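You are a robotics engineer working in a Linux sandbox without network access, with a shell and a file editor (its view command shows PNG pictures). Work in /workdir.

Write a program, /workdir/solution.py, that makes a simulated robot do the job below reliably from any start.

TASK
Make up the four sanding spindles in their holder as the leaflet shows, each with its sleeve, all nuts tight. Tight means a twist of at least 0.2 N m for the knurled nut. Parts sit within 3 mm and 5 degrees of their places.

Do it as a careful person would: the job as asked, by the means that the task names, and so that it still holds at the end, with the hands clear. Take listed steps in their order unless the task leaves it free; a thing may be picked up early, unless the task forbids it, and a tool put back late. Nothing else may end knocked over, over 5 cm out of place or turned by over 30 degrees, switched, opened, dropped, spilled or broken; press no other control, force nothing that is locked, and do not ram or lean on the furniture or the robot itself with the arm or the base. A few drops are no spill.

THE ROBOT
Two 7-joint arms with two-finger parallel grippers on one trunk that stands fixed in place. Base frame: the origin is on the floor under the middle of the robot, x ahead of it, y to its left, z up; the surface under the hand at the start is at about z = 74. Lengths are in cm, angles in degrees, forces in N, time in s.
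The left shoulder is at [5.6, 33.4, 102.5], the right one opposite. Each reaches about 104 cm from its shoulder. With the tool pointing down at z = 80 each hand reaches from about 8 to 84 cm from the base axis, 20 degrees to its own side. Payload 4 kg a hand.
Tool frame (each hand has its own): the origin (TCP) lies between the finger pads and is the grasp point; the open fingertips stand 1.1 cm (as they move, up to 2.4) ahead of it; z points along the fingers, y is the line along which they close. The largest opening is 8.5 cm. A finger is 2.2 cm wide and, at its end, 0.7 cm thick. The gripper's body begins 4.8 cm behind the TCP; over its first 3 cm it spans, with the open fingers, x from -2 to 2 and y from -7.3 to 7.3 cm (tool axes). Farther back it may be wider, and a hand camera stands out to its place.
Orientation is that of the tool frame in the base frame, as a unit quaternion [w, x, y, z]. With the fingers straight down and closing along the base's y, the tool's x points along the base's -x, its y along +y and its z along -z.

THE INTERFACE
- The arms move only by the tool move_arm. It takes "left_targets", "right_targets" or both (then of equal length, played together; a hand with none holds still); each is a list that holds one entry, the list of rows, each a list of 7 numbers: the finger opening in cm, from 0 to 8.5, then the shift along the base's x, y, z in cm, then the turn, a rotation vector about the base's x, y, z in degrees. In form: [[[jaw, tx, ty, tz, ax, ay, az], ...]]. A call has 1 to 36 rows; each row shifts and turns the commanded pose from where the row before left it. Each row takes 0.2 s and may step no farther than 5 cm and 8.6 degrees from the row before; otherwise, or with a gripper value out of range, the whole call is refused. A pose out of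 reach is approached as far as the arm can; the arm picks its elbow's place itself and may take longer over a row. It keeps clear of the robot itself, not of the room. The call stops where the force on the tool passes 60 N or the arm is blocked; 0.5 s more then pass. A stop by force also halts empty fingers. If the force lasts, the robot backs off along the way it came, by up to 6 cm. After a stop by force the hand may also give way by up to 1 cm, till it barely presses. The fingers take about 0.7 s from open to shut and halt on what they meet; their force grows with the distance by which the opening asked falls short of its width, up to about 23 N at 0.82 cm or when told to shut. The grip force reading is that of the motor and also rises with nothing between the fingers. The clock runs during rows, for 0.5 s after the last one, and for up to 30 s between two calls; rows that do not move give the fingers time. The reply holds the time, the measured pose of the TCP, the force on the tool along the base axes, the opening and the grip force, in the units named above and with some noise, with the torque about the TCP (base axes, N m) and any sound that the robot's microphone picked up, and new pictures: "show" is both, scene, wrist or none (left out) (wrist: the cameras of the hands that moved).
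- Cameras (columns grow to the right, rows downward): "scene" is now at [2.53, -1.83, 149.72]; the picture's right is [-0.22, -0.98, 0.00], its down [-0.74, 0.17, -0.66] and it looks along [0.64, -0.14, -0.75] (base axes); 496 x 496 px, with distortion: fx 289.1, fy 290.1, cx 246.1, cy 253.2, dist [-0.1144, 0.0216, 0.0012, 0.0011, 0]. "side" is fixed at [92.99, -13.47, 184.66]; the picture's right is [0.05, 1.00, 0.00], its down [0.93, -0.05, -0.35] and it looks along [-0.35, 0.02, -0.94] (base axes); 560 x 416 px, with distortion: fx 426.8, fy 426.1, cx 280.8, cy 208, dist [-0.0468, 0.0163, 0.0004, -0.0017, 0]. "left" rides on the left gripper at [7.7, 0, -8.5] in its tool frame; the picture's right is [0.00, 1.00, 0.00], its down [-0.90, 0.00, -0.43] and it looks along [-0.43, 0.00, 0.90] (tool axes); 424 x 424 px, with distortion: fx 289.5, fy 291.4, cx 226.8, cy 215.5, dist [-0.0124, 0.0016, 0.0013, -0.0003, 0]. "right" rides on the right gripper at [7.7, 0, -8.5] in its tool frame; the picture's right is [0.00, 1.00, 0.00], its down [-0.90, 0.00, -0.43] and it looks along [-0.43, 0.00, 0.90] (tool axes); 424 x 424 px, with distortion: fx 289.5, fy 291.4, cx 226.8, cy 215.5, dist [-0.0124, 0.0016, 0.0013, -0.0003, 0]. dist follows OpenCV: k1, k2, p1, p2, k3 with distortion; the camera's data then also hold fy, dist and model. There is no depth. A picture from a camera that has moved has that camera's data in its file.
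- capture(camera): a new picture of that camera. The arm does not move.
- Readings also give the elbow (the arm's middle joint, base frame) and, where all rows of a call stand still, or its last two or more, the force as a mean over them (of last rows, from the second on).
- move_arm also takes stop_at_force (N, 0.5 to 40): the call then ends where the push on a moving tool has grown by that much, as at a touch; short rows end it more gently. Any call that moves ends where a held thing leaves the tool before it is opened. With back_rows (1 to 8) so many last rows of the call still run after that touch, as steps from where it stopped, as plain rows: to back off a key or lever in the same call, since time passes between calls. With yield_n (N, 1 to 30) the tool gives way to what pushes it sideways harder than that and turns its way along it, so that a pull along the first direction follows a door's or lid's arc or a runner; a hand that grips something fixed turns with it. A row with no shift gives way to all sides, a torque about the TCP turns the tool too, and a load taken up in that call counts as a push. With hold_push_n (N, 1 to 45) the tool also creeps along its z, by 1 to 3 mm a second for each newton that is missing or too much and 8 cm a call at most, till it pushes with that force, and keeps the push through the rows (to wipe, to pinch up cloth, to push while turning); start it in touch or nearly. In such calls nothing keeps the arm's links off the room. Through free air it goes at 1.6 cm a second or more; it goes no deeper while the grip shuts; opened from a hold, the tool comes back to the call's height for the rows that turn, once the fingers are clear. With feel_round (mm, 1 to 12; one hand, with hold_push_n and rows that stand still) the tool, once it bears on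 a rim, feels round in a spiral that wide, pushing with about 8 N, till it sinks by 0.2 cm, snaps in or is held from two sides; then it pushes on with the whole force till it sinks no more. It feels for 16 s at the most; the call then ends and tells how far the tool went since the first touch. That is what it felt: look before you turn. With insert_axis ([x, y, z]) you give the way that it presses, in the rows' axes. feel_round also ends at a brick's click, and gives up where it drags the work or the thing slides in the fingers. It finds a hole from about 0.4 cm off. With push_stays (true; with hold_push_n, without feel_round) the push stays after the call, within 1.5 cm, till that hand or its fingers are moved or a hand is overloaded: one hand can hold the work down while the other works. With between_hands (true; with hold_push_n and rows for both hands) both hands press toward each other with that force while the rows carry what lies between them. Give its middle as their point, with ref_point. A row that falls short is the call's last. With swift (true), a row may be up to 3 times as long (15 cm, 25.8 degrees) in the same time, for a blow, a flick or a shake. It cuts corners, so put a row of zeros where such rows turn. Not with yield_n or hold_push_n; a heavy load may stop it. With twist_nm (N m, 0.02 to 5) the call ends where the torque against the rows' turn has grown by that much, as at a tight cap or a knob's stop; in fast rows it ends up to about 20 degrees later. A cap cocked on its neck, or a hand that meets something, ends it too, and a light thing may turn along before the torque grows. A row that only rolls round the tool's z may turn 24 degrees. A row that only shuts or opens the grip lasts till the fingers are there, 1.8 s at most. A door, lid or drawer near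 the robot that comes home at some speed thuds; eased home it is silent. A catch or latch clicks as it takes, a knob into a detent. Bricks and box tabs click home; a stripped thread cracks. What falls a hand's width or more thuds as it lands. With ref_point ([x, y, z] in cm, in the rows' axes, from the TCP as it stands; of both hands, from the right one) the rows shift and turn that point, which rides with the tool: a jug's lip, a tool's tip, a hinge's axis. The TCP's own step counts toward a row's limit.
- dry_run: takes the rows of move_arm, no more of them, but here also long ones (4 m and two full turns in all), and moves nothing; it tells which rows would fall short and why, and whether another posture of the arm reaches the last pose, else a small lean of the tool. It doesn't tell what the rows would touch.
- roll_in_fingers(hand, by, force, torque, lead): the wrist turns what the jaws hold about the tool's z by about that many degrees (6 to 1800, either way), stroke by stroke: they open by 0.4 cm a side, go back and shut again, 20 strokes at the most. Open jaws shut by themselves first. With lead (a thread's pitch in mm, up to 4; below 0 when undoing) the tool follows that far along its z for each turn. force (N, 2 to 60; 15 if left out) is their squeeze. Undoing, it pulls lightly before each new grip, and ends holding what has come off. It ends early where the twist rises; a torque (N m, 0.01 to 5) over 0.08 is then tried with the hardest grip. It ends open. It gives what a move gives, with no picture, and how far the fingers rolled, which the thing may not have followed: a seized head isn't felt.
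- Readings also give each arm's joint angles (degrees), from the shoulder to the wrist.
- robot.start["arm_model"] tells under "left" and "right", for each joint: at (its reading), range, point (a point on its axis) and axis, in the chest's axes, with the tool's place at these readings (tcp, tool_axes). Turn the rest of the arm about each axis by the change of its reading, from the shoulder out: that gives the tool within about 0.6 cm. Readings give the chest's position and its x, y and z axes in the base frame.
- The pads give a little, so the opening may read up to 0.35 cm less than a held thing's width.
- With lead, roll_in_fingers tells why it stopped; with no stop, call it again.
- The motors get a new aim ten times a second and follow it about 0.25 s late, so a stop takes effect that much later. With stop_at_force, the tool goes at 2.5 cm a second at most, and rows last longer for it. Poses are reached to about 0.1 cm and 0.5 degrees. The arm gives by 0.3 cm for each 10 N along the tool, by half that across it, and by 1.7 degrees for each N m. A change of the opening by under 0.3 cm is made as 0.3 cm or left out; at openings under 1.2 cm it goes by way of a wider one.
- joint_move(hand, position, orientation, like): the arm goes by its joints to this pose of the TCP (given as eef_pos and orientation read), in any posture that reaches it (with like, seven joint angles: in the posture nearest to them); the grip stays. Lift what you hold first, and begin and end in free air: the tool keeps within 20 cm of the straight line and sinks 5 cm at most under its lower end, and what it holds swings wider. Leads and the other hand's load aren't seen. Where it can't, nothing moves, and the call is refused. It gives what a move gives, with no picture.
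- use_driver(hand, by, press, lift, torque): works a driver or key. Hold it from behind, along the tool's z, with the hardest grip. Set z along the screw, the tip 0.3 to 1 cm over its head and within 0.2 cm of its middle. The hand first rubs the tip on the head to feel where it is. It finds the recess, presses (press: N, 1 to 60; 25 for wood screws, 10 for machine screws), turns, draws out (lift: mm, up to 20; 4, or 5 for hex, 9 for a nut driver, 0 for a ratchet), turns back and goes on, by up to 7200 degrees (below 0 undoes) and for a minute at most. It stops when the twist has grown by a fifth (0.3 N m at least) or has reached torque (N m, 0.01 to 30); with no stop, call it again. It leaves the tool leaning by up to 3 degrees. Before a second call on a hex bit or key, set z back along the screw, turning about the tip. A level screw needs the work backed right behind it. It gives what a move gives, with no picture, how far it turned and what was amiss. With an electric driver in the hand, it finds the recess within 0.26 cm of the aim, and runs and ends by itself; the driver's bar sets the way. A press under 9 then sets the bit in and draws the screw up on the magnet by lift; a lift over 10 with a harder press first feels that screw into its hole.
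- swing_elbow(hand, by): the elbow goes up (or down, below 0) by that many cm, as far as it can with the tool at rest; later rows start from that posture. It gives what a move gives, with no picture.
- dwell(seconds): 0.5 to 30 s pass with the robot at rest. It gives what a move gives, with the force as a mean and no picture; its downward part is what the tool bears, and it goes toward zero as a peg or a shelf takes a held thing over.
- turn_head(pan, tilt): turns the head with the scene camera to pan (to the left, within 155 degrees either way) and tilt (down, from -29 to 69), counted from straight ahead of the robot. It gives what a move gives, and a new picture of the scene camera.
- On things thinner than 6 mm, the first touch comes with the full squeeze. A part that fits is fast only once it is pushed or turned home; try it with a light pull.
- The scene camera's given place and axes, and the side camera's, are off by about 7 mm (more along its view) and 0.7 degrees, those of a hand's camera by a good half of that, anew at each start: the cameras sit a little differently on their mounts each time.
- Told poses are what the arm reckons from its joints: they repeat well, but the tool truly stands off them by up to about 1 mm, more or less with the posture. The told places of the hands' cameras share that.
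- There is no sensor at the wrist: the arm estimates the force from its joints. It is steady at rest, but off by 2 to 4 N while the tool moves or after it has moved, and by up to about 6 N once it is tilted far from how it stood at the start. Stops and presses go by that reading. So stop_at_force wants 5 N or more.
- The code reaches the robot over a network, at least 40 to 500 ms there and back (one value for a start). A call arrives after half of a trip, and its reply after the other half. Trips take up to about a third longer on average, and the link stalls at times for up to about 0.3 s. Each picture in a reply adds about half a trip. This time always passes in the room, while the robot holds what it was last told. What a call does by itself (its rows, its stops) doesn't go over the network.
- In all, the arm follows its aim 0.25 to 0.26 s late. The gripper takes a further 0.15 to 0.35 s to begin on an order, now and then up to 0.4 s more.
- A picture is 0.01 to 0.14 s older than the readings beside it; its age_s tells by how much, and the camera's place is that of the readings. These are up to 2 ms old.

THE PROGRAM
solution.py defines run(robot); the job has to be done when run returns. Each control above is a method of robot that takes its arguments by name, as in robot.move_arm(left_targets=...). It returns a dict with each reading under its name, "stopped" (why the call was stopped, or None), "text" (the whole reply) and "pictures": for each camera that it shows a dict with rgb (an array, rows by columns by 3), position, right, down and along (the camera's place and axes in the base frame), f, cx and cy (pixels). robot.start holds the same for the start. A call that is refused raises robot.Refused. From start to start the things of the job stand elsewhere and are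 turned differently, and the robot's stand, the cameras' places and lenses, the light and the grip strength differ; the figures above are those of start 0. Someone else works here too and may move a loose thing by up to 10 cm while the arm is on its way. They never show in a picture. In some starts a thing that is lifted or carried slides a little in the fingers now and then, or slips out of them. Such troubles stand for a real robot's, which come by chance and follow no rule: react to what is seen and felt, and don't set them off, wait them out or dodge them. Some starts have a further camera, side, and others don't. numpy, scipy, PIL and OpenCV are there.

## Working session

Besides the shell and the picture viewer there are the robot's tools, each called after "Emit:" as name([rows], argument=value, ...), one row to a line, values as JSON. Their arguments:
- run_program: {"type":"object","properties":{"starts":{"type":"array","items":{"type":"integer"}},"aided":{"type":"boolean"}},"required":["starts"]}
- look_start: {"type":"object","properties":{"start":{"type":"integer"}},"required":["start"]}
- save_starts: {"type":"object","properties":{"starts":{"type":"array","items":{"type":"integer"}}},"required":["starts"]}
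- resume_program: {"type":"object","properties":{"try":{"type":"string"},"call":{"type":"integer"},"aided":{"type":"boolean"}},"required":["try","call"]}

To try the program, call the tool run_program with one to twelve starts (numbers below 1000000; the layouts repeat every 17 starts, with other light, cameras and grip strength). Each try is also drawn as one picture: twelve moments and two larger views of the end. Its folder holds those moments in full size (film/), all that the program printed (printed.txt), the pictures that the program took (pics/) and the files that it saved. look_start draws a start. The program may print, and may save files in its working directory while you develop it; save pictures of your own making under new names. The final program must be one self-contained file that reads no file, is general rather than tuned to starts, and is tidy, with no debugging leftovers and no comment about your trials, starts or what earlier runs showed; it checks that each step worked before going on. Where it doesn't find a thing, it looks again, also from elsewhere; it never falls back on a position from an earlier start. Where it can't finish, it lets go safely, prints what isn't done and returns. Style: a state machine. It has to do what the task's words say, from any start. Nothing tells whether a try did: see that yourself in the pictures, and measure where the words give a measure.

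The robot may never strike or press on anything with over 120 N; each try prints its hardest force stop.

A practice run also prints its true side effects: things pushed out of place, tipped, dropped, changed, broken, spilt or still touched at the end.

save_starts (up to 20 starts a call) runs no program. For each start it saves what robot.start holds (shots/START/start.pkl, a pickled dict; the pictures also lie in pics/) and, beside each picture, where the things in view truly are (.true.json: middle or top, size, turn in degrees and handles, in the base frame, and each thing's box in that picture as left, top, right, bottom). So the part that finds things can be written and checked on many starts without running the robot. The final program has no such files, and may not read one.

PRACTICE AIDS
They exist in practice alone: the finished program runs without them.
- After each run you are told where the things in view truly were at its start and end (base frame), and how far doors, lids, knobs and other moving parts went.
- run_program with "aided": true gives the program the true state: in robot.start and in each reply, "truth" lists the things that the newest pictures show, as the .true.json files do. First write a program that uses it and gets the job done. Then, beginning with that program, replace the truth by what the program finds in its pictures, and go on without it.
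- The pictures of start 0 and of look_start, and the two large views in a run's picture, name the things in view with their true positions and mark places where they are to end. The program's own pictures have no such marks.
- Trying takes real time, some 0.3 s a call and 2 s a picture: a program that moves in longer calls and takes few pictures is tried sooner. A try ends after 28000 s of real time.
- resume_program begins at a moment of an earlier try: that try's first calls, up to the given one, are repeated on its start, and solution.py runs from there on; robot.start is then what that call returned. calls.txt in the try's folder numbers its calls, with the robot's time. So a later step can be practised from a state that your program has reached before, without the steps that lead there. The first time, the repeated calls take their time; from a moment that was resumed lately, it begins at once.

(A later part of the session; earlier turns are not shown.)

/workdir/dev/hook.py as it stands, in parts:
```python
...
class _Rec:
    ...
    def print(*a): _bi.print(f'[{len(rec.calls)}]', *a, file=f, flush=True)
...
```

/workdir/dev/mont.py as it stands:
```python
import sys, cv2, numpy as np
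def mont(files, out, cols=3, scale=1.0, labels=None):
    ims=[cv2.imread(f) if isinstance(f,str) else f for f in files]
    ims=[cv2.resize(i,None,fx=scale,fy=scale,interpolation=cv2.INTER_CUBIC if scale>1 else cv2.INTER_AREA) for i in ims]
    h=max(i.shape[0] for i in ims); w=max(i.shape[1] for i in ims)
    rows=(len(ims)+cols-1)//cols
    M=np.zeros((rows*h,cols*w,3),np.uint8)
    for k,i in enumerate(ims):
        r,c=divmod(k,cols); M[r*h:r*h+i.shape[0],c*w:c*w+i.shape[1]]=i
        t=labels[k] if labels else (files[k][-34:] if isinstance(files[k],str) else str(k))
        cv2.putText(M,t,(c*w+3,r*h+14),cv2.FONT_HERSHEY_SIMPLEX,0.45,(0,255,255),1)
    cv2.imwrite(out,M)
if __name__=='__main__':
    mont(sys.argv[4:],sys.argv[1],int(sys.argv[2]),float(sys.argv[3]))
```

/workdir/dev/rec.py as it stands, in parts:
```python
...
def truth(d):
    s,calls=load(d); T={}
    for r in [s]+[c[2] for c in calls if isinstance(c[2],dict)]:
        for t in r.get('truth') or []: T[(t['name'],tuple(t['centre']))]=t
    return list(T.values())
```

```bash
cd /workdir && cat src/p2_find.py src/p3_hand.py
```

```text
# ---------------------------------------------------------------- finding things in pictures

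MAP_LOW, MAP_HIGH = np.array([15.0, -100.0]), np.array([110.0, 60.0])


@dataclass
class Frame:
    """A place on the table and a direction: `origin` lies on the table top, x points along `yaw`."""
    origin: np.ndarray
    yaw: float

    def to_base(self, points):
        return self.origin + np.asarray(points, float) @ turn("z", self.yaw).T

    def from_base(self, points):
        return (np.asarray(points, float) - self.origin) @ turn("z", self.yaw)


def match_pattern(views, masks, z, pattern, size, widest_turn):
    """Best place and turn of a level pattern at height z in the views, with its score of up to 1.

    `masks(view)` gives boolean images; `pattern(u, v)` gives as many images of weights.
    """
    cell = 0.33
    grid = level_grid(MAP_LOW, MAP_HIGH, cell, z)
    flats = np.array([view.lay_flat([~view.fingers, *(m & ~view.fingers for m in masks(view))], grid)
                      for view in views]).sum(0)
    half = int(size / cell)
    layers = [np.pad(layer / np.maximum(flats[0], 1), half) for layer in flats[1:]]
    offsets = np.mgrid[-half:half + 1, -half:half + 1] * cell

    def attempt(yaw):
        c, s, _ = heading(yaw)
        weights = pattern(c * offsets[0] + s * offsets[1], c * offsets[1] - s * offsets[0])
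        score = sum(cv2.matchTemplate(layer, np.float32(w), cv2.TM_CCORR) for layer, w in zip(layers, weights))
        best = np.unravel_index(score.argmax(), score.shape)
        return score[best] / sum(w[w > 0].sum() for w in weights), yaw, best

    _, rough, _ = max(attempt(yaw) for yaw in range(-widest_turn, widest_turn, 5))
    score, yaw, best = max(attempt(yaw) for yaw in np.arange(rough - 3, rough + 3.1, 0.5))
    return Frame(grid[best].copy(), yaw), score


def find_holder(views, table):
    """The holder's frame: the origin lies under the thin spindle, x points to the large one."""
    middle = sum(HOLDER_ENDS) / 2

    def pattern(u, v):
        u = u + middle
        gap = np.min([np.hypot(u - at, v) - r for at, r in zip(SPINDLE_AT, FLANGE_RADII)], axis=0)
        block = (u > HOLDER_ENDS[0]) & (u < HOLDER_ENDS[1]) & (np.abs(v) < HOLDER_HALF_WIDTH)
        return [(block & (gap > 0)) - 2.0 * (gap < 0), 3.0 * (gap < 0) - 1.0 * (gap > 0) * (np.abs(v) < 5)]

    frame, score = match_pattern(views, lambda view: (view.wood, view.pale), table + FLANGE_TOP, pattern, 17, 180)
    return Frame(frame.to_base([-middle, 0, -FLANGE_TOP]), frame.yaw) if score > 0.55 else None


def find_leaflet(views, table):
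    """The leaflet's frame: the origin is the middle of its front edge, x points to its back."""
    def pattern(u, v):
        span = np.abs(v) < LEAFLET_HALF_WIDTH
        edge = span & (u > 0) & (u < 1.5)
        before = (u > -1.5) & (u < 0) & span
        beside = (u > -1.5) & (u < 1.0) & ~span & (np.abs(v) < LEAFLET_HALF_WIDTH + 3)
        return [1.0 * edge + 0.1 * (span & (u > 1.5) & (u < 8)) - before - beside, 0.3 * (before | beside)]

    frame, score = match_pattern(views, lambda view: (view.paper, view.table), table, pattern, 25, 50)
    return frame if score > 0.4 else None


def blobs(view, family, hidden):
    """Contours of the patches that have the colour of this family."""
    if family == "drum":
        mask = view.dark & ~grow(view.red, 1)
    elif family == "sleeve":
        mask = cv2.morphologyEx(np.uint8(view.red), cv2.MORPH_CLOSE, np.ones((3, 3))) > 0
    else:
        mask = view.blue if family == "nut" else view.pale & ~grow(view.blue, 3)
    contours, _ = cv2.findContours(np.uint8(mask & ~hidden), cv2.RETR_EXTERNAL, cv2.CHAIN_APPROX_NONE)
    contours = [c for c in contours if len(c) > 16]
    if family == "sleeve":      # the thin far rim may show with gaps
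        contours += [cv2.convexHull(c) for c in contours]
    return [c[:, 0] for c in contours]


def inscribed(view, contour, low, high):
    """Feet and radii of the widest upright cylinders between two levels that fit inside a contour."""
    cell = 0.08
    shapes = [view.onto(contour, z)[:, :2] for z in (low, high)]
    start = shapes[0].min(0) - 2 * cell
    size = np.int32((shapes[0].max(0) - start) / cell) + 3
    if size.max() * cell > 45 or apart(start, view.eye) > 2 * (view.eye[2] - low):
        return []
    room = np.inf
    for shape in shapes:
        pad = 50
        canvas = np.zeros(size + 2 * pad, np.uint8)
        cv2.fillPoly(canvas, [np.int32(((shape - start) / cell + pad).round())[:, ::-1]], 1)
        room = np.minimum(room, cv2.distanceTransform(canvas, cv2.DIST_L2, 5)[pad:-pad, pad:-pad] * cell)
    room = cv2.GaussianBlur(room, (0, 0), 1)
    found = []
    for peak in sorted(np.argwhere((room > 0.45) & (room < 3.3) & (room == maximum_filter(room, 19))), key=lambda p: -room[tuple(p)]):
        foot = np.r_[start + peak * cell, low]
        if all(apart(foot, other) > radius for other, radius in found):
            found.append((foot, room[tuple(peak)]))
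    return found


def colour_fits(view, solid, hidden):
    """Whether the pixels just inside the outline look like this part, and those outside like the bench."""
    _, pixels, normals = outline(view, solid.points())
    seen = in_sight(view, pixels, hidden)
    own = {"drum": view.dark & ~view.red, "sleeve": view.red, "nut": view.blue, "washer": view.pale}[solid.kind.family]
    return (seen.sum() >= 8 and view.sample(own, (pixels - 1.5 * normals)[seen]).mean() > 0.6
            and view.sample(view.table | view.wood, (pixels + 5 * normals)[seen]).mean() > 0.4)


def on_stand(view, washer):
    """Whether the stand's wooden peg shows in the washer's bore."""
    bore = replace(washer, grown=0.2 - washer.kind.radius).points(count=8)
    return np.percentile(view.sample(view.warmth, view.project(bore)), 75) > 0.08


def find_upright(view, table, hidden):
    """The parts that stand upright in a picture, on the table or (washers) on their stand."""
    found = []
    for family, seat in (("drum", 0), ("sleeve", 0), ("nut", 0), ("washer", 0), ("washer", WASHER_SEAT)):
        kinds, z = FAMILIES[family], table + seat
        collar = 0.5 if family == "nut" else 0.0
        for contour in blobs(view, family, hidden):
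            for foot, radius in inscribed(view, contour, z + collar, z + kinds[0].height):
                solid = nearest_size(Solid(kinds[0], foot - collar * UP), radius)
                if abs(solid.grown) > 0.6:
                    continue
                solid = fit_solid(view, solid, hidden, (0.5, 0.5, 0, 0, 0, 0.5))
                solid = nearest_size(solid, solid.kind.radius + solid.grown)
                if (abs(solid.grown) < 0.22 and solid.support > 0.65 and solid.visible > 0.55
                        and colour_fits(view, solid, hidden)
                        and (family != "washer" or on_stand(view, solid) == (seat > 0))):
                    found.append(solid)
    kept = []
    for solid in sorted(found, key=lambda s: -s.support * s.visible * s.kind.radius):
        if all(apart(solid.foot, other.foot) > 0.8 * (solid.kind.radius + other.kind.radius) for other in kept):
            kept.append(solid)
    return kept


def nearest_size(solid, radius):
    kind = min(FAMILIES[solid.kind.family], key=lambda k: abs(k.radius - radius))
    return replace(solid, kind=kind, grown=radius - kind.radius)


def flanges(holder):
    return [Solid(Kind("flange", size, radius, 0.0), holder.to_base([at, 0, FLANGE_TOP]))
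            for size, radius, at in zip(SIZES, FLANGE_RADII, SPINDLE_AT)]


def best_shift(view, solids, hidden, shifts):
    """That one of the shifts which puts the solids' outlines on the strongest steps of contrast."""
    score = np.zeros(len(shifts))
    for solid in solids:
        spots, _, normals = outline(view, solid.points(), 40)
        pixels = view.project(spots + shifts[:, None])
        rise = np.max([view.sample(image, pixels + 2 * normals) - view.sample(image, pixels - 2 * normals)
                       for image in view.contrast(solid.kind.family)], axis=0)
        score += (np.clip(rise, -10, 40) * in_sight(view, pixels, hidden)).sum(1)
    return shifts[score.argmax()]


def sight_flanges(view, holder, hidden):
    """The pixels of the middles of those flanges that show well, by spindle."""
    expected = flanges(holder)
    shift = best_shift(view, expected, hidden, level_grid((-1.6, -1.6), (1.65, 1.65), 0.1, 0).reshape(-1, 3))
    fits = [fit_solid(view, replace(f, foot=f.foot + shift), hidden, (0.3, 0.3, 0, 0, 0, 0.1), (4, 2, 2)) for f in expected]
    return {k: view.project(f.middle) for k, f in enumerate(fits) if f.visible > 0.8 and f.support > 0.6}


def calibrate(sightings, holder, height_slack):
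    """Fits the holder's frame and the hand cameras' mounts to sightings (view, pixels of flanges).

    The mounts are corrected in place; each view may be a little off, as the arm's told pose is.
    """
    mounts = list({id(view.mount): view.mount for view, _ in sightings}.values())
    slack = np.r_[2, 2, height_slack, 3, np.tile([0.3, 0.3, 0.3, 0.35, 0.35, 0.35], len(mounts)),
                  np.full(3 * len(sightings), 0.04)]

    def unpack(x):
        x = x * slack
        split = 4 + 6 * len(mounts)
        return Frame(holder.origin + x[:3], holder.yaw + x[3]), x[4:split].reshape(-1, 6), x[split:].reshape(-1, 3)

    def misfit(x):
        frame, errors, shifts = unpack(x)
        middles = np.array([f.middle for f in flanges(frame)])
        off = []
        for (view, seen), shift in zip(sightings, shifts):
            view.place(next(e for e, mount in zip(errors, mounts) if mount is view.mount))
            off.append((view.project(middles[list(seen)] + shift) - list(seen.values())).ravel() / 0.25)
        off = np.concatenate(off)
        return np.r_[off / (1 + (off / 2) ** 2) ** 0.25, x]

    frame, errors, _ = unpack(least_squares(misfit, np.zeros(len(slack))).x)
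    for mount, error in zip(mounts, errors):
        mount[:] = error
    for view, _ in sightings:
        view.place()
    return frame
# ---------------------------------------------------------------- the arms

class Trouble(Exception):
    """A step did not go as it should."""


@dataclass(frozen=True)
class Pose:
    """A pose of the TCP. The yaw is not wrapped, so it also tells how far the wrist is wound."""
    at: np.ndarray
    yaw: float
    lean: float = 0.0

    @property
    def axes(self):
        return attitude(self.yaw, self.lean)

    @property
    def wrist(self):
        return self.at - WRIST_BEHIND * self.axes[:, 2]

    def at_height(self, z):
        return replace(self, at=np.array([*self.at[:2], z]))

    def towards(self, other, share):
        return Pose(*(a + (b - a) * share for a, b in ((self.at, other.at), (self.yaw, other.yaw), (self.lean, other.lean))))


class Link:
    """The robot with its latest readings."""

    def __init__(self, robot):
        self.robot, self.reply = robot, robot.start

    def call(self, control, **arguments):
        self.reply = getattr(self.robot, control)(**arguments)
        return self.reply


class Hand:
    """One arm. Rows are steps from the commanded pose, so that pose is kept track of here."""

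    def __init__(self, link, name):
        self.link, self.name = link, name
        self.side = 1 if name == "left" else -1
        self.shoulder = np.array(link.reply["chest position"]) + [5.6, 33.4 * self.side, 0]
        self.mount = np.zeros(6)
        self.jaw = OPEN
        self.resync()

    def read(self, what):
        return self.link.reply[f"{self.name}_{what}"]

    @property
    def position(self):
        return np.array(self.read("eef_pos"), float)

    @property
    def axes(self):
        w, x, y, z = self.read("orientation")
        return Rotation.from_quat([x, y, z, w]).as_matrix()

    @property
    def opening(self):
        return min(max(self.read("opening"), 0.0), OPEN + 0.1)

    @property
    def pose(self):
        axes = self.axes
        yaw = math.degrees(math.atan2(-axes[0, 1], axes[1, 1]))
        by_joint = self.yaw_at(self.position, 165 - self.read("joint angles")[6])
        return Pose(self.position, yaw + 360 * round((by_joint - yaw) / 360), math.degrees(math.asin(axes[2, 0])))

    def yaw_at(self, point, winding):
        """The yaw at which the wrist is wound so far; at 180 the camera is on the side away from the shoulder."""
        dx, dy = point[:2] - self.shoulder[:2]
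        return math.degrees(math.atan2(dy, dx)) + self.side * winding

    def winding(self, pose):
        return self.side * (pose.yaw - self.yaw_at(pose.at, 0))

    def reaches(self, pose):
        return 26.5 < np.linalg.norm(pose.wrist - self.shoulder) < 71.3 and 20 < self.winding(pose) < 320

    def resync(self):
        self.aim, self.aim_axes = self.position, self.axes

    def send(self, rows, **options):
        """Plays rows of shift and turn; True if they ran to their end."""
        for first in range(0, len(rows), 36):
            batch = rows[first:first + 36]
            targets = {f"{self.name}_targets": [[[float(self.jaw), *map(float, row)] for row in batch]]}
            reply = self.link.call("move_arm", **targets, **options)
            if reply["stopped"] or "out of reach" in reply["text"]:
                self.resync()
                return False
            for row in batch:
                self.aim = self.aim + row[:3]
                self.aim_axes = Rotation.from_rotvec(row[3:], degrees=True).as_matrix() @ self.aim_axes
        return True

    def go(self, *poses, step=3.0, **options):
        """Goes in straight lines through the poses; True if it got there."""
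        rows, here, axes = [], replace(self.pose, at=self.aim), self.aim_axes
        for goal in poses:
            swing = math.hypot(goal.yaw - here.yaw, goal.lean - here.lean)
            count = max(1, math.ceil(np.linalg.norm(goal.at - here.at) / step), math.ceil(swing / 7))
            for k in range(1, count + 1):
                next_axes = here.towards(goal, k / count).axes
                rows.append(np.r_[(goal.at - here.at) / count, Rotation.from_matrix(next_axes @ axes.T).as_rotvec(degrees=True)])
                axes = next_axes
            here = goal
        return self.send(rows, **options)

    def shift(self, by, step=3.0, **options):
        count = max(1, math.ceil(np.linalg.norm(by) / step))
        return self.send([np.r_[np.asarray(by, float) / count, 0, 0, 0]] * count, **options)

    def settle(self, pose, tolerance=0.04):
        """Takes out what the joints' friction leaves between the measured pose and this one."""
        for _ in range(4):
            off = pose.at - self.position
            twist = Rotation.from_matrix(pose.axes @ self.axes.T).as_rotvec(degrees=True)
            if np.linalg.norm(off * [1, 1, 0.4]) < tolerance and np.linalg.norm(twist[:2]) < 0.4:
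                return
            if np.linalg.norm(off) > 1 or np.linalg.norm(twist) > 4 or not self.send([0.7 * np.r_[off, twist]]):
                raise Trouble(f"the {self.name} hand is not where it should be")

    def set_jaw(self, opening):
        self.jaw = min(opening, OPEN)
        self.shift(np.zeros(3))

    def lift_elbow(self):
        """Keeps the elbow above the line from shoulder to wrist, away from the room at the sides."""
        line = self.pose.wrist - self.shoulder
        sideways = np.cross(UP, line) / np.linalg.norm(line[:2])
        if abs((np.array(self.read("elbow")) - self.shoulder) @ sideways) > 7:
            self.link.call("swing_elbow", hand=self.name, by=25)
            self.resync()

    def look(self):
        picture = self.link.robot.capture(camera=self.name)["pictures"][self.name]
        return View(picture, self.position, self.opening, self.mount)
```

```bash
cd /workdir && cat dev/s2.py dev/hook.py dev/rec.py dev/v3.py
```

```text
def run(robot):
    link=Link(robot); L,R=Hand(link,'left'),Hand(link,'right'); views=[]
    def go(h,pose,look=True):
        ok=h.go(pose); e=h.read('elbow'); h.lift_elbow()
        print(h.name,ok,pose,h.position,e,h.read('elbow'),h.read('joint angles'))
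        if look: views.append(h.look())
    def sv(h,y): go(h,Pose(np.array([58,y,106.]),180*h.side,28))
    print(L.pose,R.pose)
    sv(R,-60); sv(L,22); sv(L,2); go(L,Pose(np.array([28,29,110.]),180,0),False); sv(R,-36); sv(R,-12)
    H=find_holder(views,74); print(H)
    for h,u in ((R,12),(L,4)):
        c=H.to_base([u,0,18])
        if h is L: go(R,Pose(np.array([30,-45,110.]),-180,0),False); L.go(Pose(np.array([45,c[1]+8,100.]),L.yaw_at(c,180),20))
        for w in (220,300,130,45):
            for lean in (0,15,30):
                p=Pose(c,h.yaw_at(c,w),lean)
                if h.reaches(p): go(h,p); break


# ---- development hook: records every call
import pickle as _pk, traceback as _tb, builtins as _bi
class _Rec:
    def __init__(s, robot):
        s._r = robot; s.start = robot.start; s.Refused = robot.Refused; s.calls = []
    def __getattr__(s, name):
        f = getattr(s._r, name)
        def g(**kw):
            try:
                r = f(**kw)
            except s._r.Refused as e:
                s.calls.append((name, kw, 'REFUSED ' + str(e))); raise
            s.calls.append((name, kw, r)); return r
        return g
_run = run
def run(robot):
    global print
    rec = _Rec(robot); f = open('log.txt', 'w')
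    def print(*a): _bi.print(f'[{len(rec.calls)}]', *a, file=f, flush=True)
    try:
        _run(rec)
    except Exception:
        print(_tb.format_exc()); _bi.print(_tb.format_exc()[-600:])
    finally:
        _pk.dump((rec.start, rec.calls), open('rec.pkl', 'wb'))
import pickle,glob,sys,os,numpy as np,cv2
np.set_printoptions(suppress=True,precision=2,linewidth=170)
sys.path.insert(0,'/workdir/dev')
from mont import mont
def load(d): return pickle.load(open(d+'/rec.pkl','rb'))
def src(parts=None):
    fs=sorted(glob.glob('/workdir/src/p*.py'))
    return '\n\n'.join(open(f).read().rstrip('\n')+'\n' for f in fs[:parts])
def mod(parts=None):
    import types
    m=types.ModuleType('sol'); sys.modules['sol']=m; open('/tmp/sol.py','w').write(src(parts)); exec(compile(src(parts),'/tmp/sol.py','exec'),m.__dict__); return m
def shots(d):
    s,calls=load(d)
    last=s
    for i,(n,kw,r) in enumerate(calls):
        if isinstance(r,dict) and 'left_eef_pos' in r: last=r
        if n=='capture' and kw['camera'] in('left','right'): yield i,kw['camera'],{**last,**r}
def truth(d):
    s,calls=load(d); T={}
    for r in [s]+[c[2] for c in calls if isinstance(c[2],dict)]:
        for t in r.get('truth') or []: T[(t['name'],tuple(t['centre']))]=t
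    return list(T.values())
from rec import *
import time
S=mod()
CAL=pickle.load(open('/workdir/dev/cal008.pkl','rb'))
def views(d):
    o,y,M=CAL[d]; vs=[S.View(r['pictures'][h],r[h+'_eef_pos'],r[h+'_opening'],M[h]) for i,h,r in shots(d)]
    return vs,S.Frame(o,y)
def hidden(v,H,L):
    bl=[H.to_base(S.corners(S.HOLDER_ENDS,(-4.25,4.25),(0,3.1))),H.to_base(S.corners((-6.5,31),(-1.4,1.4),(0,.6)))]
    bl+=[H.to_base(S.corners((a-.7,a+.7),(-.7,.7),(3,9.6))) for a in S.SPINDLE_AT]
    if L: bl.append(L.to_base(np.r_[S.corners((0,20),(-21,21),(0,)),S.corners((13,),(-21,21),(26.5,))]))
    return v.fingers|v.cover(bl,1)
def work(d):
    out=[];E=[];miss=[]
    vs,H=views(d); z=H.origin[2]; L=S.find_leaflet(vs[:5],z); T=truth(d)
    lt=[t for t in T if 'leaf' in t['name']][0]
    out.append(f"{d[-7:]} leaflet {L and L.from_base(lt['centre'])[:2]} {L and L.yaw-lt['yaw']-90}")
    T=[t for t in T if 'stand' not in t['name'] and 'leaf' not in t['name']]; seen=[0]*len(T)
    for k,v in enumerate(vs):
        hid=hidden(v,H,L); got=set()
        for s in S.find_upright(v,z,hid):
            j=min(range(len(T)),key=lambda j:S.apart(T[j]['centre'],s.foot)); t=T[j]; e=S.apart(t['centre'],s.foot)
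            if e<.8 and s.kind.family in t['name'] and s.kind.size in t['name']:
                seen[j]+=k<5; got.add(j); r=(s.foot-v.eye)[:2]; er=s.foot[:2]-t['centre'][:2]
                E.append((str(s.kind),v.eye[2]-z,np.linalg.norm(r),er@r/np.linalg.norm(r),e,s.grown,s.support,s.visible))
            else: out.append(f"   FALSE {k} {s.kind} {s.foot} {s.grown:.2f} {s.support:.2f} {s.visible:.2f} {t['name']} {e:.1f}")
        for j,t in enumerate(T):
            kind=[q for f in S.FAMILIES.values() for q in f if q.family in t['name'] and q.size in t['name']][0]
            s=S.Solid(kind,np.array([*t['centre'][:2],t['foot_top_z'][0]])); px=S.outline(v,s.points())[1]
            if j not in got and S.in_sight(v,px,hid).mean()>.8:
                c=np.int32(np.clip(px.mean(0),50,374)); miss.append((v.rgb[c[1]-50:c[1]+50,c[0]-50:c[0]+50,::-1].astype(np.uint8),f'{d[-2:]}/{k} {kind}'))
    out+=[f"   never {t['name']} {t['centre']}" for t,n in zip(T,seen) if not n]
    return out,E,miss
if __name__=='__main__':
    from multiprocessing import Pool
    cv2.setNumThreads(1)
    R=Pool(2).map(work,sorted(CAL)); E=sum((r[1] for r in R),[]); miss=sum((r[2] for r in R),[])
    for r in R: print('\n'.join(r[0]))
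    print(len(E),len(miss)); os.system('rm -f /workdir/dev/m.png')
    pickle.dump(E,open('/workdir/dev/E.pkl','wb'))
    for n in sorted(set(e[0] for e in E)):
        A=np.array([e[1:] for e in E if e[0]==n]); c=A[:,0]<32; c[0]=True; tg=A[:,1]/A[:,0]
        print(f'{n:14s} n {len(A)} err {np.percentile(A[:,3],[50,95,100])} close {np.percentile(A[c,3],[50,100])} grown far {A[~c,4].mean():+.3f} close {A[c,4].mean():+.3f}±{A[c,4].std():.3f} radial fit {np.polyfit(tg,A[:,2],1)} sup {np.percentile(A[:,5],[5,50])}')
    if miss: mont([m[0] for m in miss[:48]],'/workdir/dev/m.png',12,1.5,[m[1] for m in miss[:48]])
```

View /workdir/start0/pics/000_scene.png

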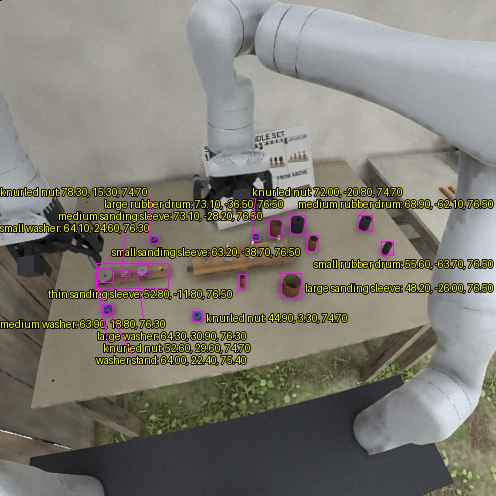

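View /workdir/start0/pics/000_side.png

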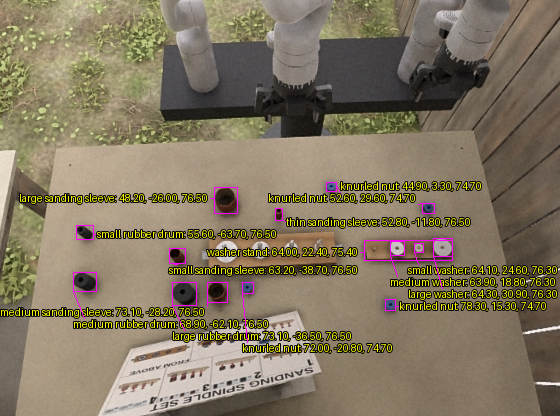

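```bash
cd /workdir && cat dev/mont.py; ls shots runs/008_start9 runs/006_start9; python3 - <<'E'
import sys; sys.path.insert(0,'dev')
from rec import *
for t in truth('runs/008_start9'): print(t)
E
cat dev/e5.py
```

```text
import sys, cv2, numpy as np
def mont(files, out, cols=3, scale=1.0, labels=None):
    ims=[cv2.imread(f) if isinstance(f,str) else f for f in files]
    ims=[cv2.resize(i,None,fx=scale,fy=scale,interpolation=cv2.INTER_CUBIC if scale>1 else cv2.INTER_AREA) for i in ims]
    h=max(i.shape[0] for i in ims); w=max(i.shape[1] for i in ims)
    rows=(len(ims)+cols-1)//cols
    M=np.zeros((rows*h,cols*w,3),np.uint8)
    for k,i in enumerate(ims):
        r,c=divmod(k,cols); M[r*h:r*h+i.shape[0],c*w:c*w+i.shape[1]]=i
        t=labels[k] if labels else (files[k][-34:] if isinstance(files[k],str) else str(k))
        cv2.putText(M,t,(c*w+3,r*h+14),cv2.FONT_HERSHEY_SIMPLEX,0.45,(0,255,255),1)
    cv2.imwrite(out,M)
if __name__=='__main__':
    mont(sys.argv[4:],sys.argv[1],int(sys.argv[2]),float(sys.argv[3]))
runs/006_start9:
calls.txt
film
film.png
hand0.pkl
hand1.pkl
hand2.pkl
hand3.pkl
knurled nut_grip.pkl
knurled nut_up.pkl
large rubber drum_done.pkl
large rubber drum_grip.pkl
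large rubber drum_over.pkl
large rubber drum_up.pkl
large sanding sleeve_done.pkl
large sanding sleeve_grip.pkl
large sanding sleeve_over.pkl
large sanding sleeve_up.pkl
large washer_done.pkl
large washer_grip.pkl
large washer_over.pkl
large washer_up.pkl
log.txt
nut0.pkl
nut1.pkl
nut2.pkl
nut3.pkl
nut_done.pkl
nut_on.pkl
nut_over.pkl
pics
printed.txt
solution.py
wtable.pkl
wtable_up.pkl

runs/008_start9:
calls.txt
film
film.png
log.txt
pics
printed.txt
rec.pkl
solution.py

shots:
0
1
10
11
12
13
14
15
16
2
3
4
5
6
7
8
9
{'name': 'thin sanding sleeve', 'centre': [76.2, 0.6, 76.5], 'size': [1.7, 1.6, 5.0], 'yaw': 128.0, 'tilt': 0, 'foot_top_z': [74.0, 79.0]}
{'name': 'small sanding sleeve', 'centre': [36.9, -67.8, 76.5], 'size': [3.0, 3.0, 5.0], 'yaw': 74.0, 'tilt': 0, 'foot_top_z': [74.0, 79.0]}
{'name': 'small rubber drum', 'centre': [67.1, -48.3, 76.5], 'size': [2.5, 2.5, 5.0], 'yaw': 144.0, 'tilt': 0, 'foot_top_z': [74.0, 79.0]}
{'name': 'small washer', 'centre': [57.4, 7.9, 76.3], 'size': [2.4, 2.4, 0.3], 'yaw': -112.0, 'tilt': 0, 'foot_top_z': [76.2, 76.5]}
{'name': 'medium sanding sleeve', 'centre': [75.4, -63.5, 76.5], 'size': [4.3, 4.3, 5.0], 'yaw': 162.0, 'tilt': 0, 'foot_top_z': [74.0, 79.0]}
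{'name': 'medium rubber drum', 'centre': [51.9, -57.9, 76.5], 'size': [3.8, 3.8, 5.0], 'yaw': -42.0, 'tilt': 0, 'foot_top_z': [74.0, 79.0]}
{'name': 'medium washer', 'centre': [55.3, 2.5, 76.3], 'size': [3.7, 3.7, 0.3], 'yaw': -112.0, 'tilt': 0, 'foot_top_z': [76.2, 76.5]}
{'name': 'large sanding sleeve', 'centre': [50.8, -41.6, 76.5], 'size': [5.5, 5.5, 5.0], 'yaw': 9.0, 'tilt': 0, 'foot_top_z': [74.0, 79.0]}
{'name': 'large rubber drum', 'centre': [42.3, -23.6, 76.5], 'size': [5.0, 5.0, 5.0], 'yaw': 60.0, 'tilt': 0, 'foot_top_z': [74.0, 79.0]}
{'name': 'large washer', 'centre': [59.8, 13.7, 76.3], 'size': [4.9, 4.9, 0.3], 'yaw': -112.0, 'tilt': 0, 'foot_top_z': [76.2, 76.5]}
{'name': 'knurled nut', 'centre': [72.0, 13.7, 74.7], 'size': [2.7, 2.7, 1.5], 'yaw': 110.0, 'tilt': 0, 'foot_top_z': [74.0, 75.5]}
{'name': 'knurled nut', 'centre': [43.5, -2.6, 74.7], 'size': [2.7, 2.7, 1.5], 'yaw': -115.0, 'tilt': 0, 'foot_top_z': [74.0, 75.5]}
{'name': 'knurled nut', 'centre': [65.9, -17.8, 74.7], 'size': [2.7, 2.7, 1.5], 'yaw': 4.0, 'tilt': 0, 'foot_top_z': [74.0, 75.5]}
{'name': 'knurled nut', 'centre': [39.0, 11.8, 74.7], 'size': [2.7, 2.7, 1.5], 'yaw': 111.0, 'tilt': 0, 'foot_top_z': [74.0, 75.5]}
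{'name': 'washer stand', 'centre': [56.6, 5.8, 75.4], 'size': [23.0, 5.0, 2.8], 'yaw': -112.0, 'tilt': 0, 'foot_top_z': [74.0, 76.8]}
{'name': 'leaflet', 'centre': [84.7, -27.5, 87.3], 'size': [42.0, 19.3, 26.5], 'yaw': -90.0, 'tilt': 0, 'foot_top_z': [74.0, 100.5]}
def run(robot):
    L=Arm(robot,'left'); L.go([35,30,105])
    a=Arm(robot,'right')
    def pick(p,w,ztip,R,name,g,extra=2):
        a.go([*p,94],R,jaw=min(8.5,w+extra))
        z=ztip+ahead(w)
        a.go([*p,z],R,step=1.5); a.fine([*p,z])
        a.grip(g); a.rep(f'grip {g}'); a.snap(f'{name}_grip')
        a.go([*p,88],R); a.rep('up'); a.snap(name+'_up',name)
        return z
    R=Rz(-90)@DOWN
    T=np.array([57.8,-40.75])
    def put(name,z,z0,zs,zh,w):
        a.go([*T,94],R); a.go([*T,z+zs-z0+1.7]); a.fine([*T,z+zs-z0+1.7]); a.snap(name+'_over',name)
        a.go([*T,z+zs-z0+.3],step=.3)
        for k in range(5):
            a.go(a.ap-[0,0,.2]); a.rep(f'bottom {a.p[2]-z+z0:.2f}')
            if a.F[2]>8: break
        a.go([*a.ap[:2],z+zh-z0-.4],step=.3,stop_at_force=6); a.rep(f'home {a.p[2]-z+z0:.2f}')
        a.grip(w+1.2); a.go([*T,90]); a.snap(name+'_done','large')
    z=pick([42.3,-23.6],5.0,76.3,DOWN,'large rubber drum',4.65); put('large rubber drum',z,74,82,77.2,5)
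    z=pick([50.8,-41.6],5.4,76.3,DOWN,'large sanding sleeve',5.1); put('large sanding sleeve',z,74,82.2,77.2,5.4)
    # washer by way of the table
    z=pick([59.8,13.7],4.9,76.05,Rz(10)@DOWN,'large washer',0)
    a.go([45,-12,88]); a.go([45,-12,z-1.6]); a.go([45,-12,z-2.6],step=.1,stop_at_force=5); a.rep(f'set down tip {a.p[2]-ahead(4.9):.2f}')
    zt=a.p[2]
    a.grip(5.9); a.go([45,-12,84]); a.snap('wtable','large washer')
    a.go([45,-12,zt+.4],step=1.5); a.go([45,-12,zt+.05],step=.2); a.fine([45,-12,zt+.05]); a.rep('down'); a.grip(0); a.rep('grip'); z=a.p[2]
    a.go([45,-12,88]); a.rep('up'); a.snap('wtable_up','large washer')
    put('large washer',z,74,83.6,82.2,4.9)
    z=pick([43.5,-2.6],2.7,74.4,DOWN,'knurled nut',0)
    R=Rz(-20)@DOWN
    a.go([*T,94],R); a.go([*T,z+10.3]); a.fine([*T,z+10.3]); a.snap('nut_over','nut')
    for k in range(12):
        a.go(a.ap-[0,0,.12]); a.rep(f'bottom {a.p[2]-z+74:.2f}')
        if a.F[2]>4: break
    a.snap('nut_on','nut')
    for k in range(7):
        a.last=robot.roll_in_fingers(hand='right',by=360 if k<2 else 720,torque=0.3,lead=1.25); a.rep(f'roll t {a.last["t"]}'); a.snap(f'nut{k}','nut'); log(a.get('joint angles'),a.get('moment'))
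        if a.last['stopped']: break
    a.sync(); a.jaw=a.get('opening'); a.grip(5); a.go([*T,94]); a.snap('nut_done','nut')
    # the hand's shape
    a.go([45,-14,100],Rz(-100)@DOWN); a.go([45,-14,100],DOWN,jaw=8.5)
    RL=Rx(-65)@Rz(90)@DOWN
    L.go([42,18,104],Rz(90)@DOWN); L.go([45,14,104],RL); L.rep('L')
    for i,(yaw,j) in enumerate([(0,8.5),(-90,8.5),(-90,4.0),(-180,4.0)]):
        a.go([45,-14,100],Rz(yaw)@DOWN,jaw=j,still=3); L.last=a.last; L.snap(f'hand{i}'); log(i,a.p,a.get('orientation'))
```

```bash
cd /workdir && ls runs/006_start9/pics | head -50; python3 dev/mont.py dev/m.png 4 0.85 $(ls runs/006_start9/pics/*right*.png | sed -n '1,20p'); cat runs/006_start9/log.txt | cut -c1-170 | head -90; ls shots/3
```

```text
000_left.json
000_left.png
000_right.json
000_right.png
000_scene.json
000_scene.png
000_side.json
000_side.png
007_right.json
007_right.png
009_right.json
009_right.png
017_right.json
017_right.png
029_right.json
029_right.png
035_right.json
035_right.png
038_right.json
038_right.png
046_right.json
046_right.png
058_right.json
058_right.png
068_right.json
068_right.png
070_right.json
070_right.png
078_right.json
078_right.png
088_right.json
088_right.png
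096_right.json
096_right.png
108_right.json
108_right.png
117_right.json
117_right.png
120_right.json
120_right.png
128_right.json
128_right.png
141_right.json
141_right.png
144_right.json
144_right.png
147_right.json
147_right.png
150_right.json
150_right.png
grip 4.65 [42.32, -23.6, 78.38] tilt [-0.1  0.1] F [-0.2, 0.4, -0.7] o 4.88 g 8.0 
up [42.29, -23.64, 88.0] tilt [0.  0.1] F [0.2, 0.0, -2.6] o 4.88 g 7.5 
    truth [([42.2, -23.7, 86.1], 0, 60.0)]
    truth [([57.8, -40.6, 86.3], 0, -30.0)]
bottom 82.12 [57.81, -40.78, 86.52] tilt [ 0.  -0.2] F [-0.2, -0.4, -0.4] o 4.88 g 7.4 
bottom 81.86 [57.78, -40.77, 86.26] tilt [-0.1 -0.1] F [0.3, -0.8, -1.3] o 4.88 g 7.6 
bottom 81.68 [57.82, -40.77, 86.08] tilt [ 0.  -0.2] F [1.0, -0.7, -0.9] o 4.88 g 7.5 
bottom 81.50 [57.82, -40.77, 85.9] tilt [-0.1 -0.1] F [0.7, -0.4, -0.4] o 4.88 g 7.1 
bottom 81.31 [57.82, -40.76, 85.71] tilt [ 0.  -0.2] F [0.3, -0.3, -0.6] o 4.88 g 7.6 
home 77.17 [57.78, -40.81, 81.57] tilt [ 0.  -0.2] F [-0.2, 0.5, 0.2] o 4.88 g 7.3 STOP
    truth [([50.8, -41.6, 76.5], 0, 9.0), ([57.8, -40.8, 79.7], 0, -30.0)]
grip 5.1 [50.81, -41.58, 78.35] tilt [-0.1  0.1] F [0.2, 0.6, 0.8] o 5.35 g 6.3 
up [50.78, -41.54, 88.03] tilt [-0.1  0.1] F [0.2, 0.9, -0.8] o 5.35 g 6.1 
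    truth [([50.8, -41.6, 86.1], 0, 9.0)]
    truth [([57.9, -40.7, 86.4], 0, -81.0)]
bottom 82.27 [57.78, -40.73, 86.6] tilt [0.  0.2] F [0.0, 0.4, 0.1] o 5.35 g 6.3 
bottom 82.13 [57.8, -40.72, 86.46] tilt [0.  0.2] F [0.2, 0.2, 0.1] o 5.35 g 5.8 
bottom 81.88 [57.8, -40.73, 86.21] tilt [-0.1  0.2] F [-0.4, 0.3, 0.8] o 5.35 g 5.2 
bottom 81.67 [57.8, -40.72, 86.0] tilt [-0.1  0.2] F [-0.4, -0.2, 0.9] o 5.35 g 5.5 
bottom 81.52 [57.82, -40.71, 85.85] tilt [0.  0.2] F [0.1, 0.1, 0.8] o 5.35 g 5.6 
home 77.15 [57.86, -40.72, 81.48] tilt [0.  0.2] F [-2.7, -0.1, 4.6] o 5.35 g 5.7 
    truth [([57.8, -40.7, 79.7], 0, -80.0), ([57.8, -40.8, 79.7], 0, -31.0)]
grip 0 [59.83, 13.72, 78.2] tilt [0.1 0.1] F [-0.4, 0.1, -0.2] o 4.88 g 33.9 
up [59.7, 12.0, 87.8] tilt [-0.   0.1] F [-0.5, 0.6, -1.5] o 4.88 g 34.1 
    truth [([59.7, 12.0, 85.9], 1, -112.0)]
set down tip 73.98 [44.97, -13.62, 76.1] tilt [0.1 0.1] F [0.1, -0.7, 0.1] o 4.88 g 33.6 STOP
    truth [([44.9, -13.7, 74.1], 0, -112.0)]
down [44.99, -12.0, 76.16] tilt [0.1 0. ] F [-0.2, -0.3, 2.2] o 5.96 g 0.3 
grip [45.12, -12.08, 76.66] tilt [0.5 0.1] F [1.6, -2.8, 12.2] o 0.0 g 24.1 
up [44.97, -12.09, 82.1] tilt [0.3 0.2] F [-0.2, 0.1, -1.3] o 0.0 g 26.8 STOP stopped in row 3 (right hand): the held thing left the tool; the commanded pose is now the m
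    truth [([44.9, -12.7, 74.1], 0, -112.0)]
    truth []
bottom 83.76 [57.81, -40.75, 86.42] tilt [ 0.1 -0.1] F [0.6, 0.5, -0.7] o 0.0 g 27.5 
bottom 83.54 [57.81, -40.74, 86.2] tilt [ 0.1 -0.1] F [0.5, 0.5, -0.2] o 0.0 g 27.1 
bottom 83.32 [57.83, -40.74, 85.98] tilt [ 0.1 -0.1] F [0.8, -0.1, 0.1] o 0.0 g 27.2 
bottom 83.32 [57.84, -40.74, 85.98] tilt [ 0.1 -0.1] F [0.3, 0.0, 2.3] o 0.0 g 27.4 
bottom 83.31 [57.84, -40.74, 85.97] tilt [ 0.1 -0.1] F [-0.7, -0.2, 6.1] o 0.0 g 26.9 
home 83.32 [57.82, -40.73, 85.98] tilt [0. 0.] F [-0.2, 0.3, 0.8] o 0.0 g 27.5 STOP
    truth [([57.8, -40.7, 79.7], 0, -80.0), ([57.8, -40.8, 79.7], 0, -31.0)]
grip 0 [43.53, -2.62, 76.85] tilt [0. 0.] F [-0.3, -1.2, -0.3] o 2.68 g 33.2 
up [43.54, -2.64, 88.13] tilt [0.  0.1] F [-0.5, -0.8, -2.1] o 2.68 g 34.1 
    truth [([43.6, -2.7, 86.0], 0, -115.0)]
    truth [([57.7, -40.9, 85.1], 1, -117.0)]
bottom 84.23 [57.75, -40.81, 87.02] tilt [ 0.1 -0.1] F [0.2, -0.9, -0.5] o 2.68 g 33.3 
bottom 84.12 [57.79, -40.79, 86.91] tilt [ 0.1 -0.1] F [0.3, -0.5, -0.7] o 2.68 g 34.1 
bottom 83.97 [57.79, -40.8, 86.76] tilt [ 0.1 -0.1] F [0.1, -0.3, -0.8] o 2.68 g 33.6 
bottom 83.86 [57.79, -40.8, 86.65] tilt [ 0.2 -0.2] F [0.3, -0.5, -0.5] o 2.68 g 34.0 
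bottom 83.74 [57.83, -40.83, 86.53] tilt [ 0.1 -0.1] F [-0.1, 0.2, -0.7] o 2.68 g 33.3 
bottom 83.64 [57.79, -40.8, 86.43] tilt [ 0.1 -0.1] F [0.1, 0.1, -0.9] o 2.68 g 33.6 
bottom 83.54 [57.8, -40.78, 86.33] tilt [ 0.2 -0.2] F [0.1, 0.4, -0.1] o 2.68 g 33.6 
bottom 83.37 [57.85, -40.75, 86.16] tilt [ 0.1 -0.1] F [0.1, 1.0, -1.4] o 2.68 g 34.0 
bottom 83.32 [57.85, -40.72, 86.11] tilt [0.2 0.1] F [1.6, 2.3, -0.6] o 2.68 g 33.6 
bottom 83.32 [57.85, -40.72, 86.11] tilt [0.2 0.1] F [1.2, 2.4, 1.1] o 2.68 g 33.9 
bottom 83.32 [57.85, -40.72, 86.11] tilt [0.2 0.1] F [-0.1, 2.3, 4.5] o 2.68 g 34.0 
    truth [([57.8, -40.8, 84.0], 0, -118.0)]
roll t 157.2 [57.78, -40.69, 85.91] tilt [-0.4 -0.1] F [-0.3, -1.0, 0.0] o 4.04 g 0.0  fingers rolled: 360.0 strokes: 3
    truth [([57.8, -40.8, 83.9], 0, -119.0)]
[-7.0, 39.5, 2.5, 85.6, -1.8, 55.3, -9.8] [0.27, 0.0, 0.01]
roll t 180.4 [57.85, -40.76, 85.76] tilt [0.1 0.5] F [-0.5, 0.4, -0.9] o 4.04 g 0.0  fingers rolled: 360.0 strokes: 3
    truth [([57.8, -40.8, 83.7], 0, -121.0)]
[18.5, 46.8, 49.0, 87.0, -38.1, 64.0, -161.3] [0.13, 0.12, -0.01]
roll t 239.1 [57.79, -40.74, 85.57] tilt [ 0.6 -0.5] F [0.0, -0.1, -0.9] o 4.04 g 0.1  fingers rolled: 720.0 strokes: 5
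    truth [([57.8, -40.8, 83.5], 0, -124.0)]
[19.7, 46.9, 50.0, 88.1, -38.7, 62.7, -160.8] [0.18, 0.05, -0.07]
roll t 305.7 [57.81, -40.73, 85.41] tilt [ 0.7 -0.6] F [0.4, 0.0, -1.2] o 3.92 g 0.0 STOP fingers rolled: 683.0 strokes: 6 stopped: the twist at the wrist rose to the tor
    truth [([57.8, -40.8, 83.2], 0, -117.0)]
[11.8, 42.4, 34.3, 88.1, -26.5, 57.0, -104.2] [0.18, 0.23, -0.09]
    truth [([57.8, -40.8, 83.2], 0, -117.0)]
L [44.14, 14.91, 104.15] tilt [ -0.2 -43.1] F [-1.3, 2.1, 1.3] o 8.52 g 0.0 STOP the left upper arm leant on something, up to 22 N stops so far: 1 stopped in row 9 (left 
0 [ 49.6  -23.8   97.79] [0.004, -0.447, 0.895, 0.001]
1 [ 49.62 -23.85  97.87] [0.004, 0.316, 0.949, -0.001]
2 [ 49.63 -23.85  97.83] [0.004, 0.316, 0.949, -0.001]
3 [ 49.59 -23.89  97.78] [0.006, 0.398, 0.917, -0.004]
pics
start.pkl
```

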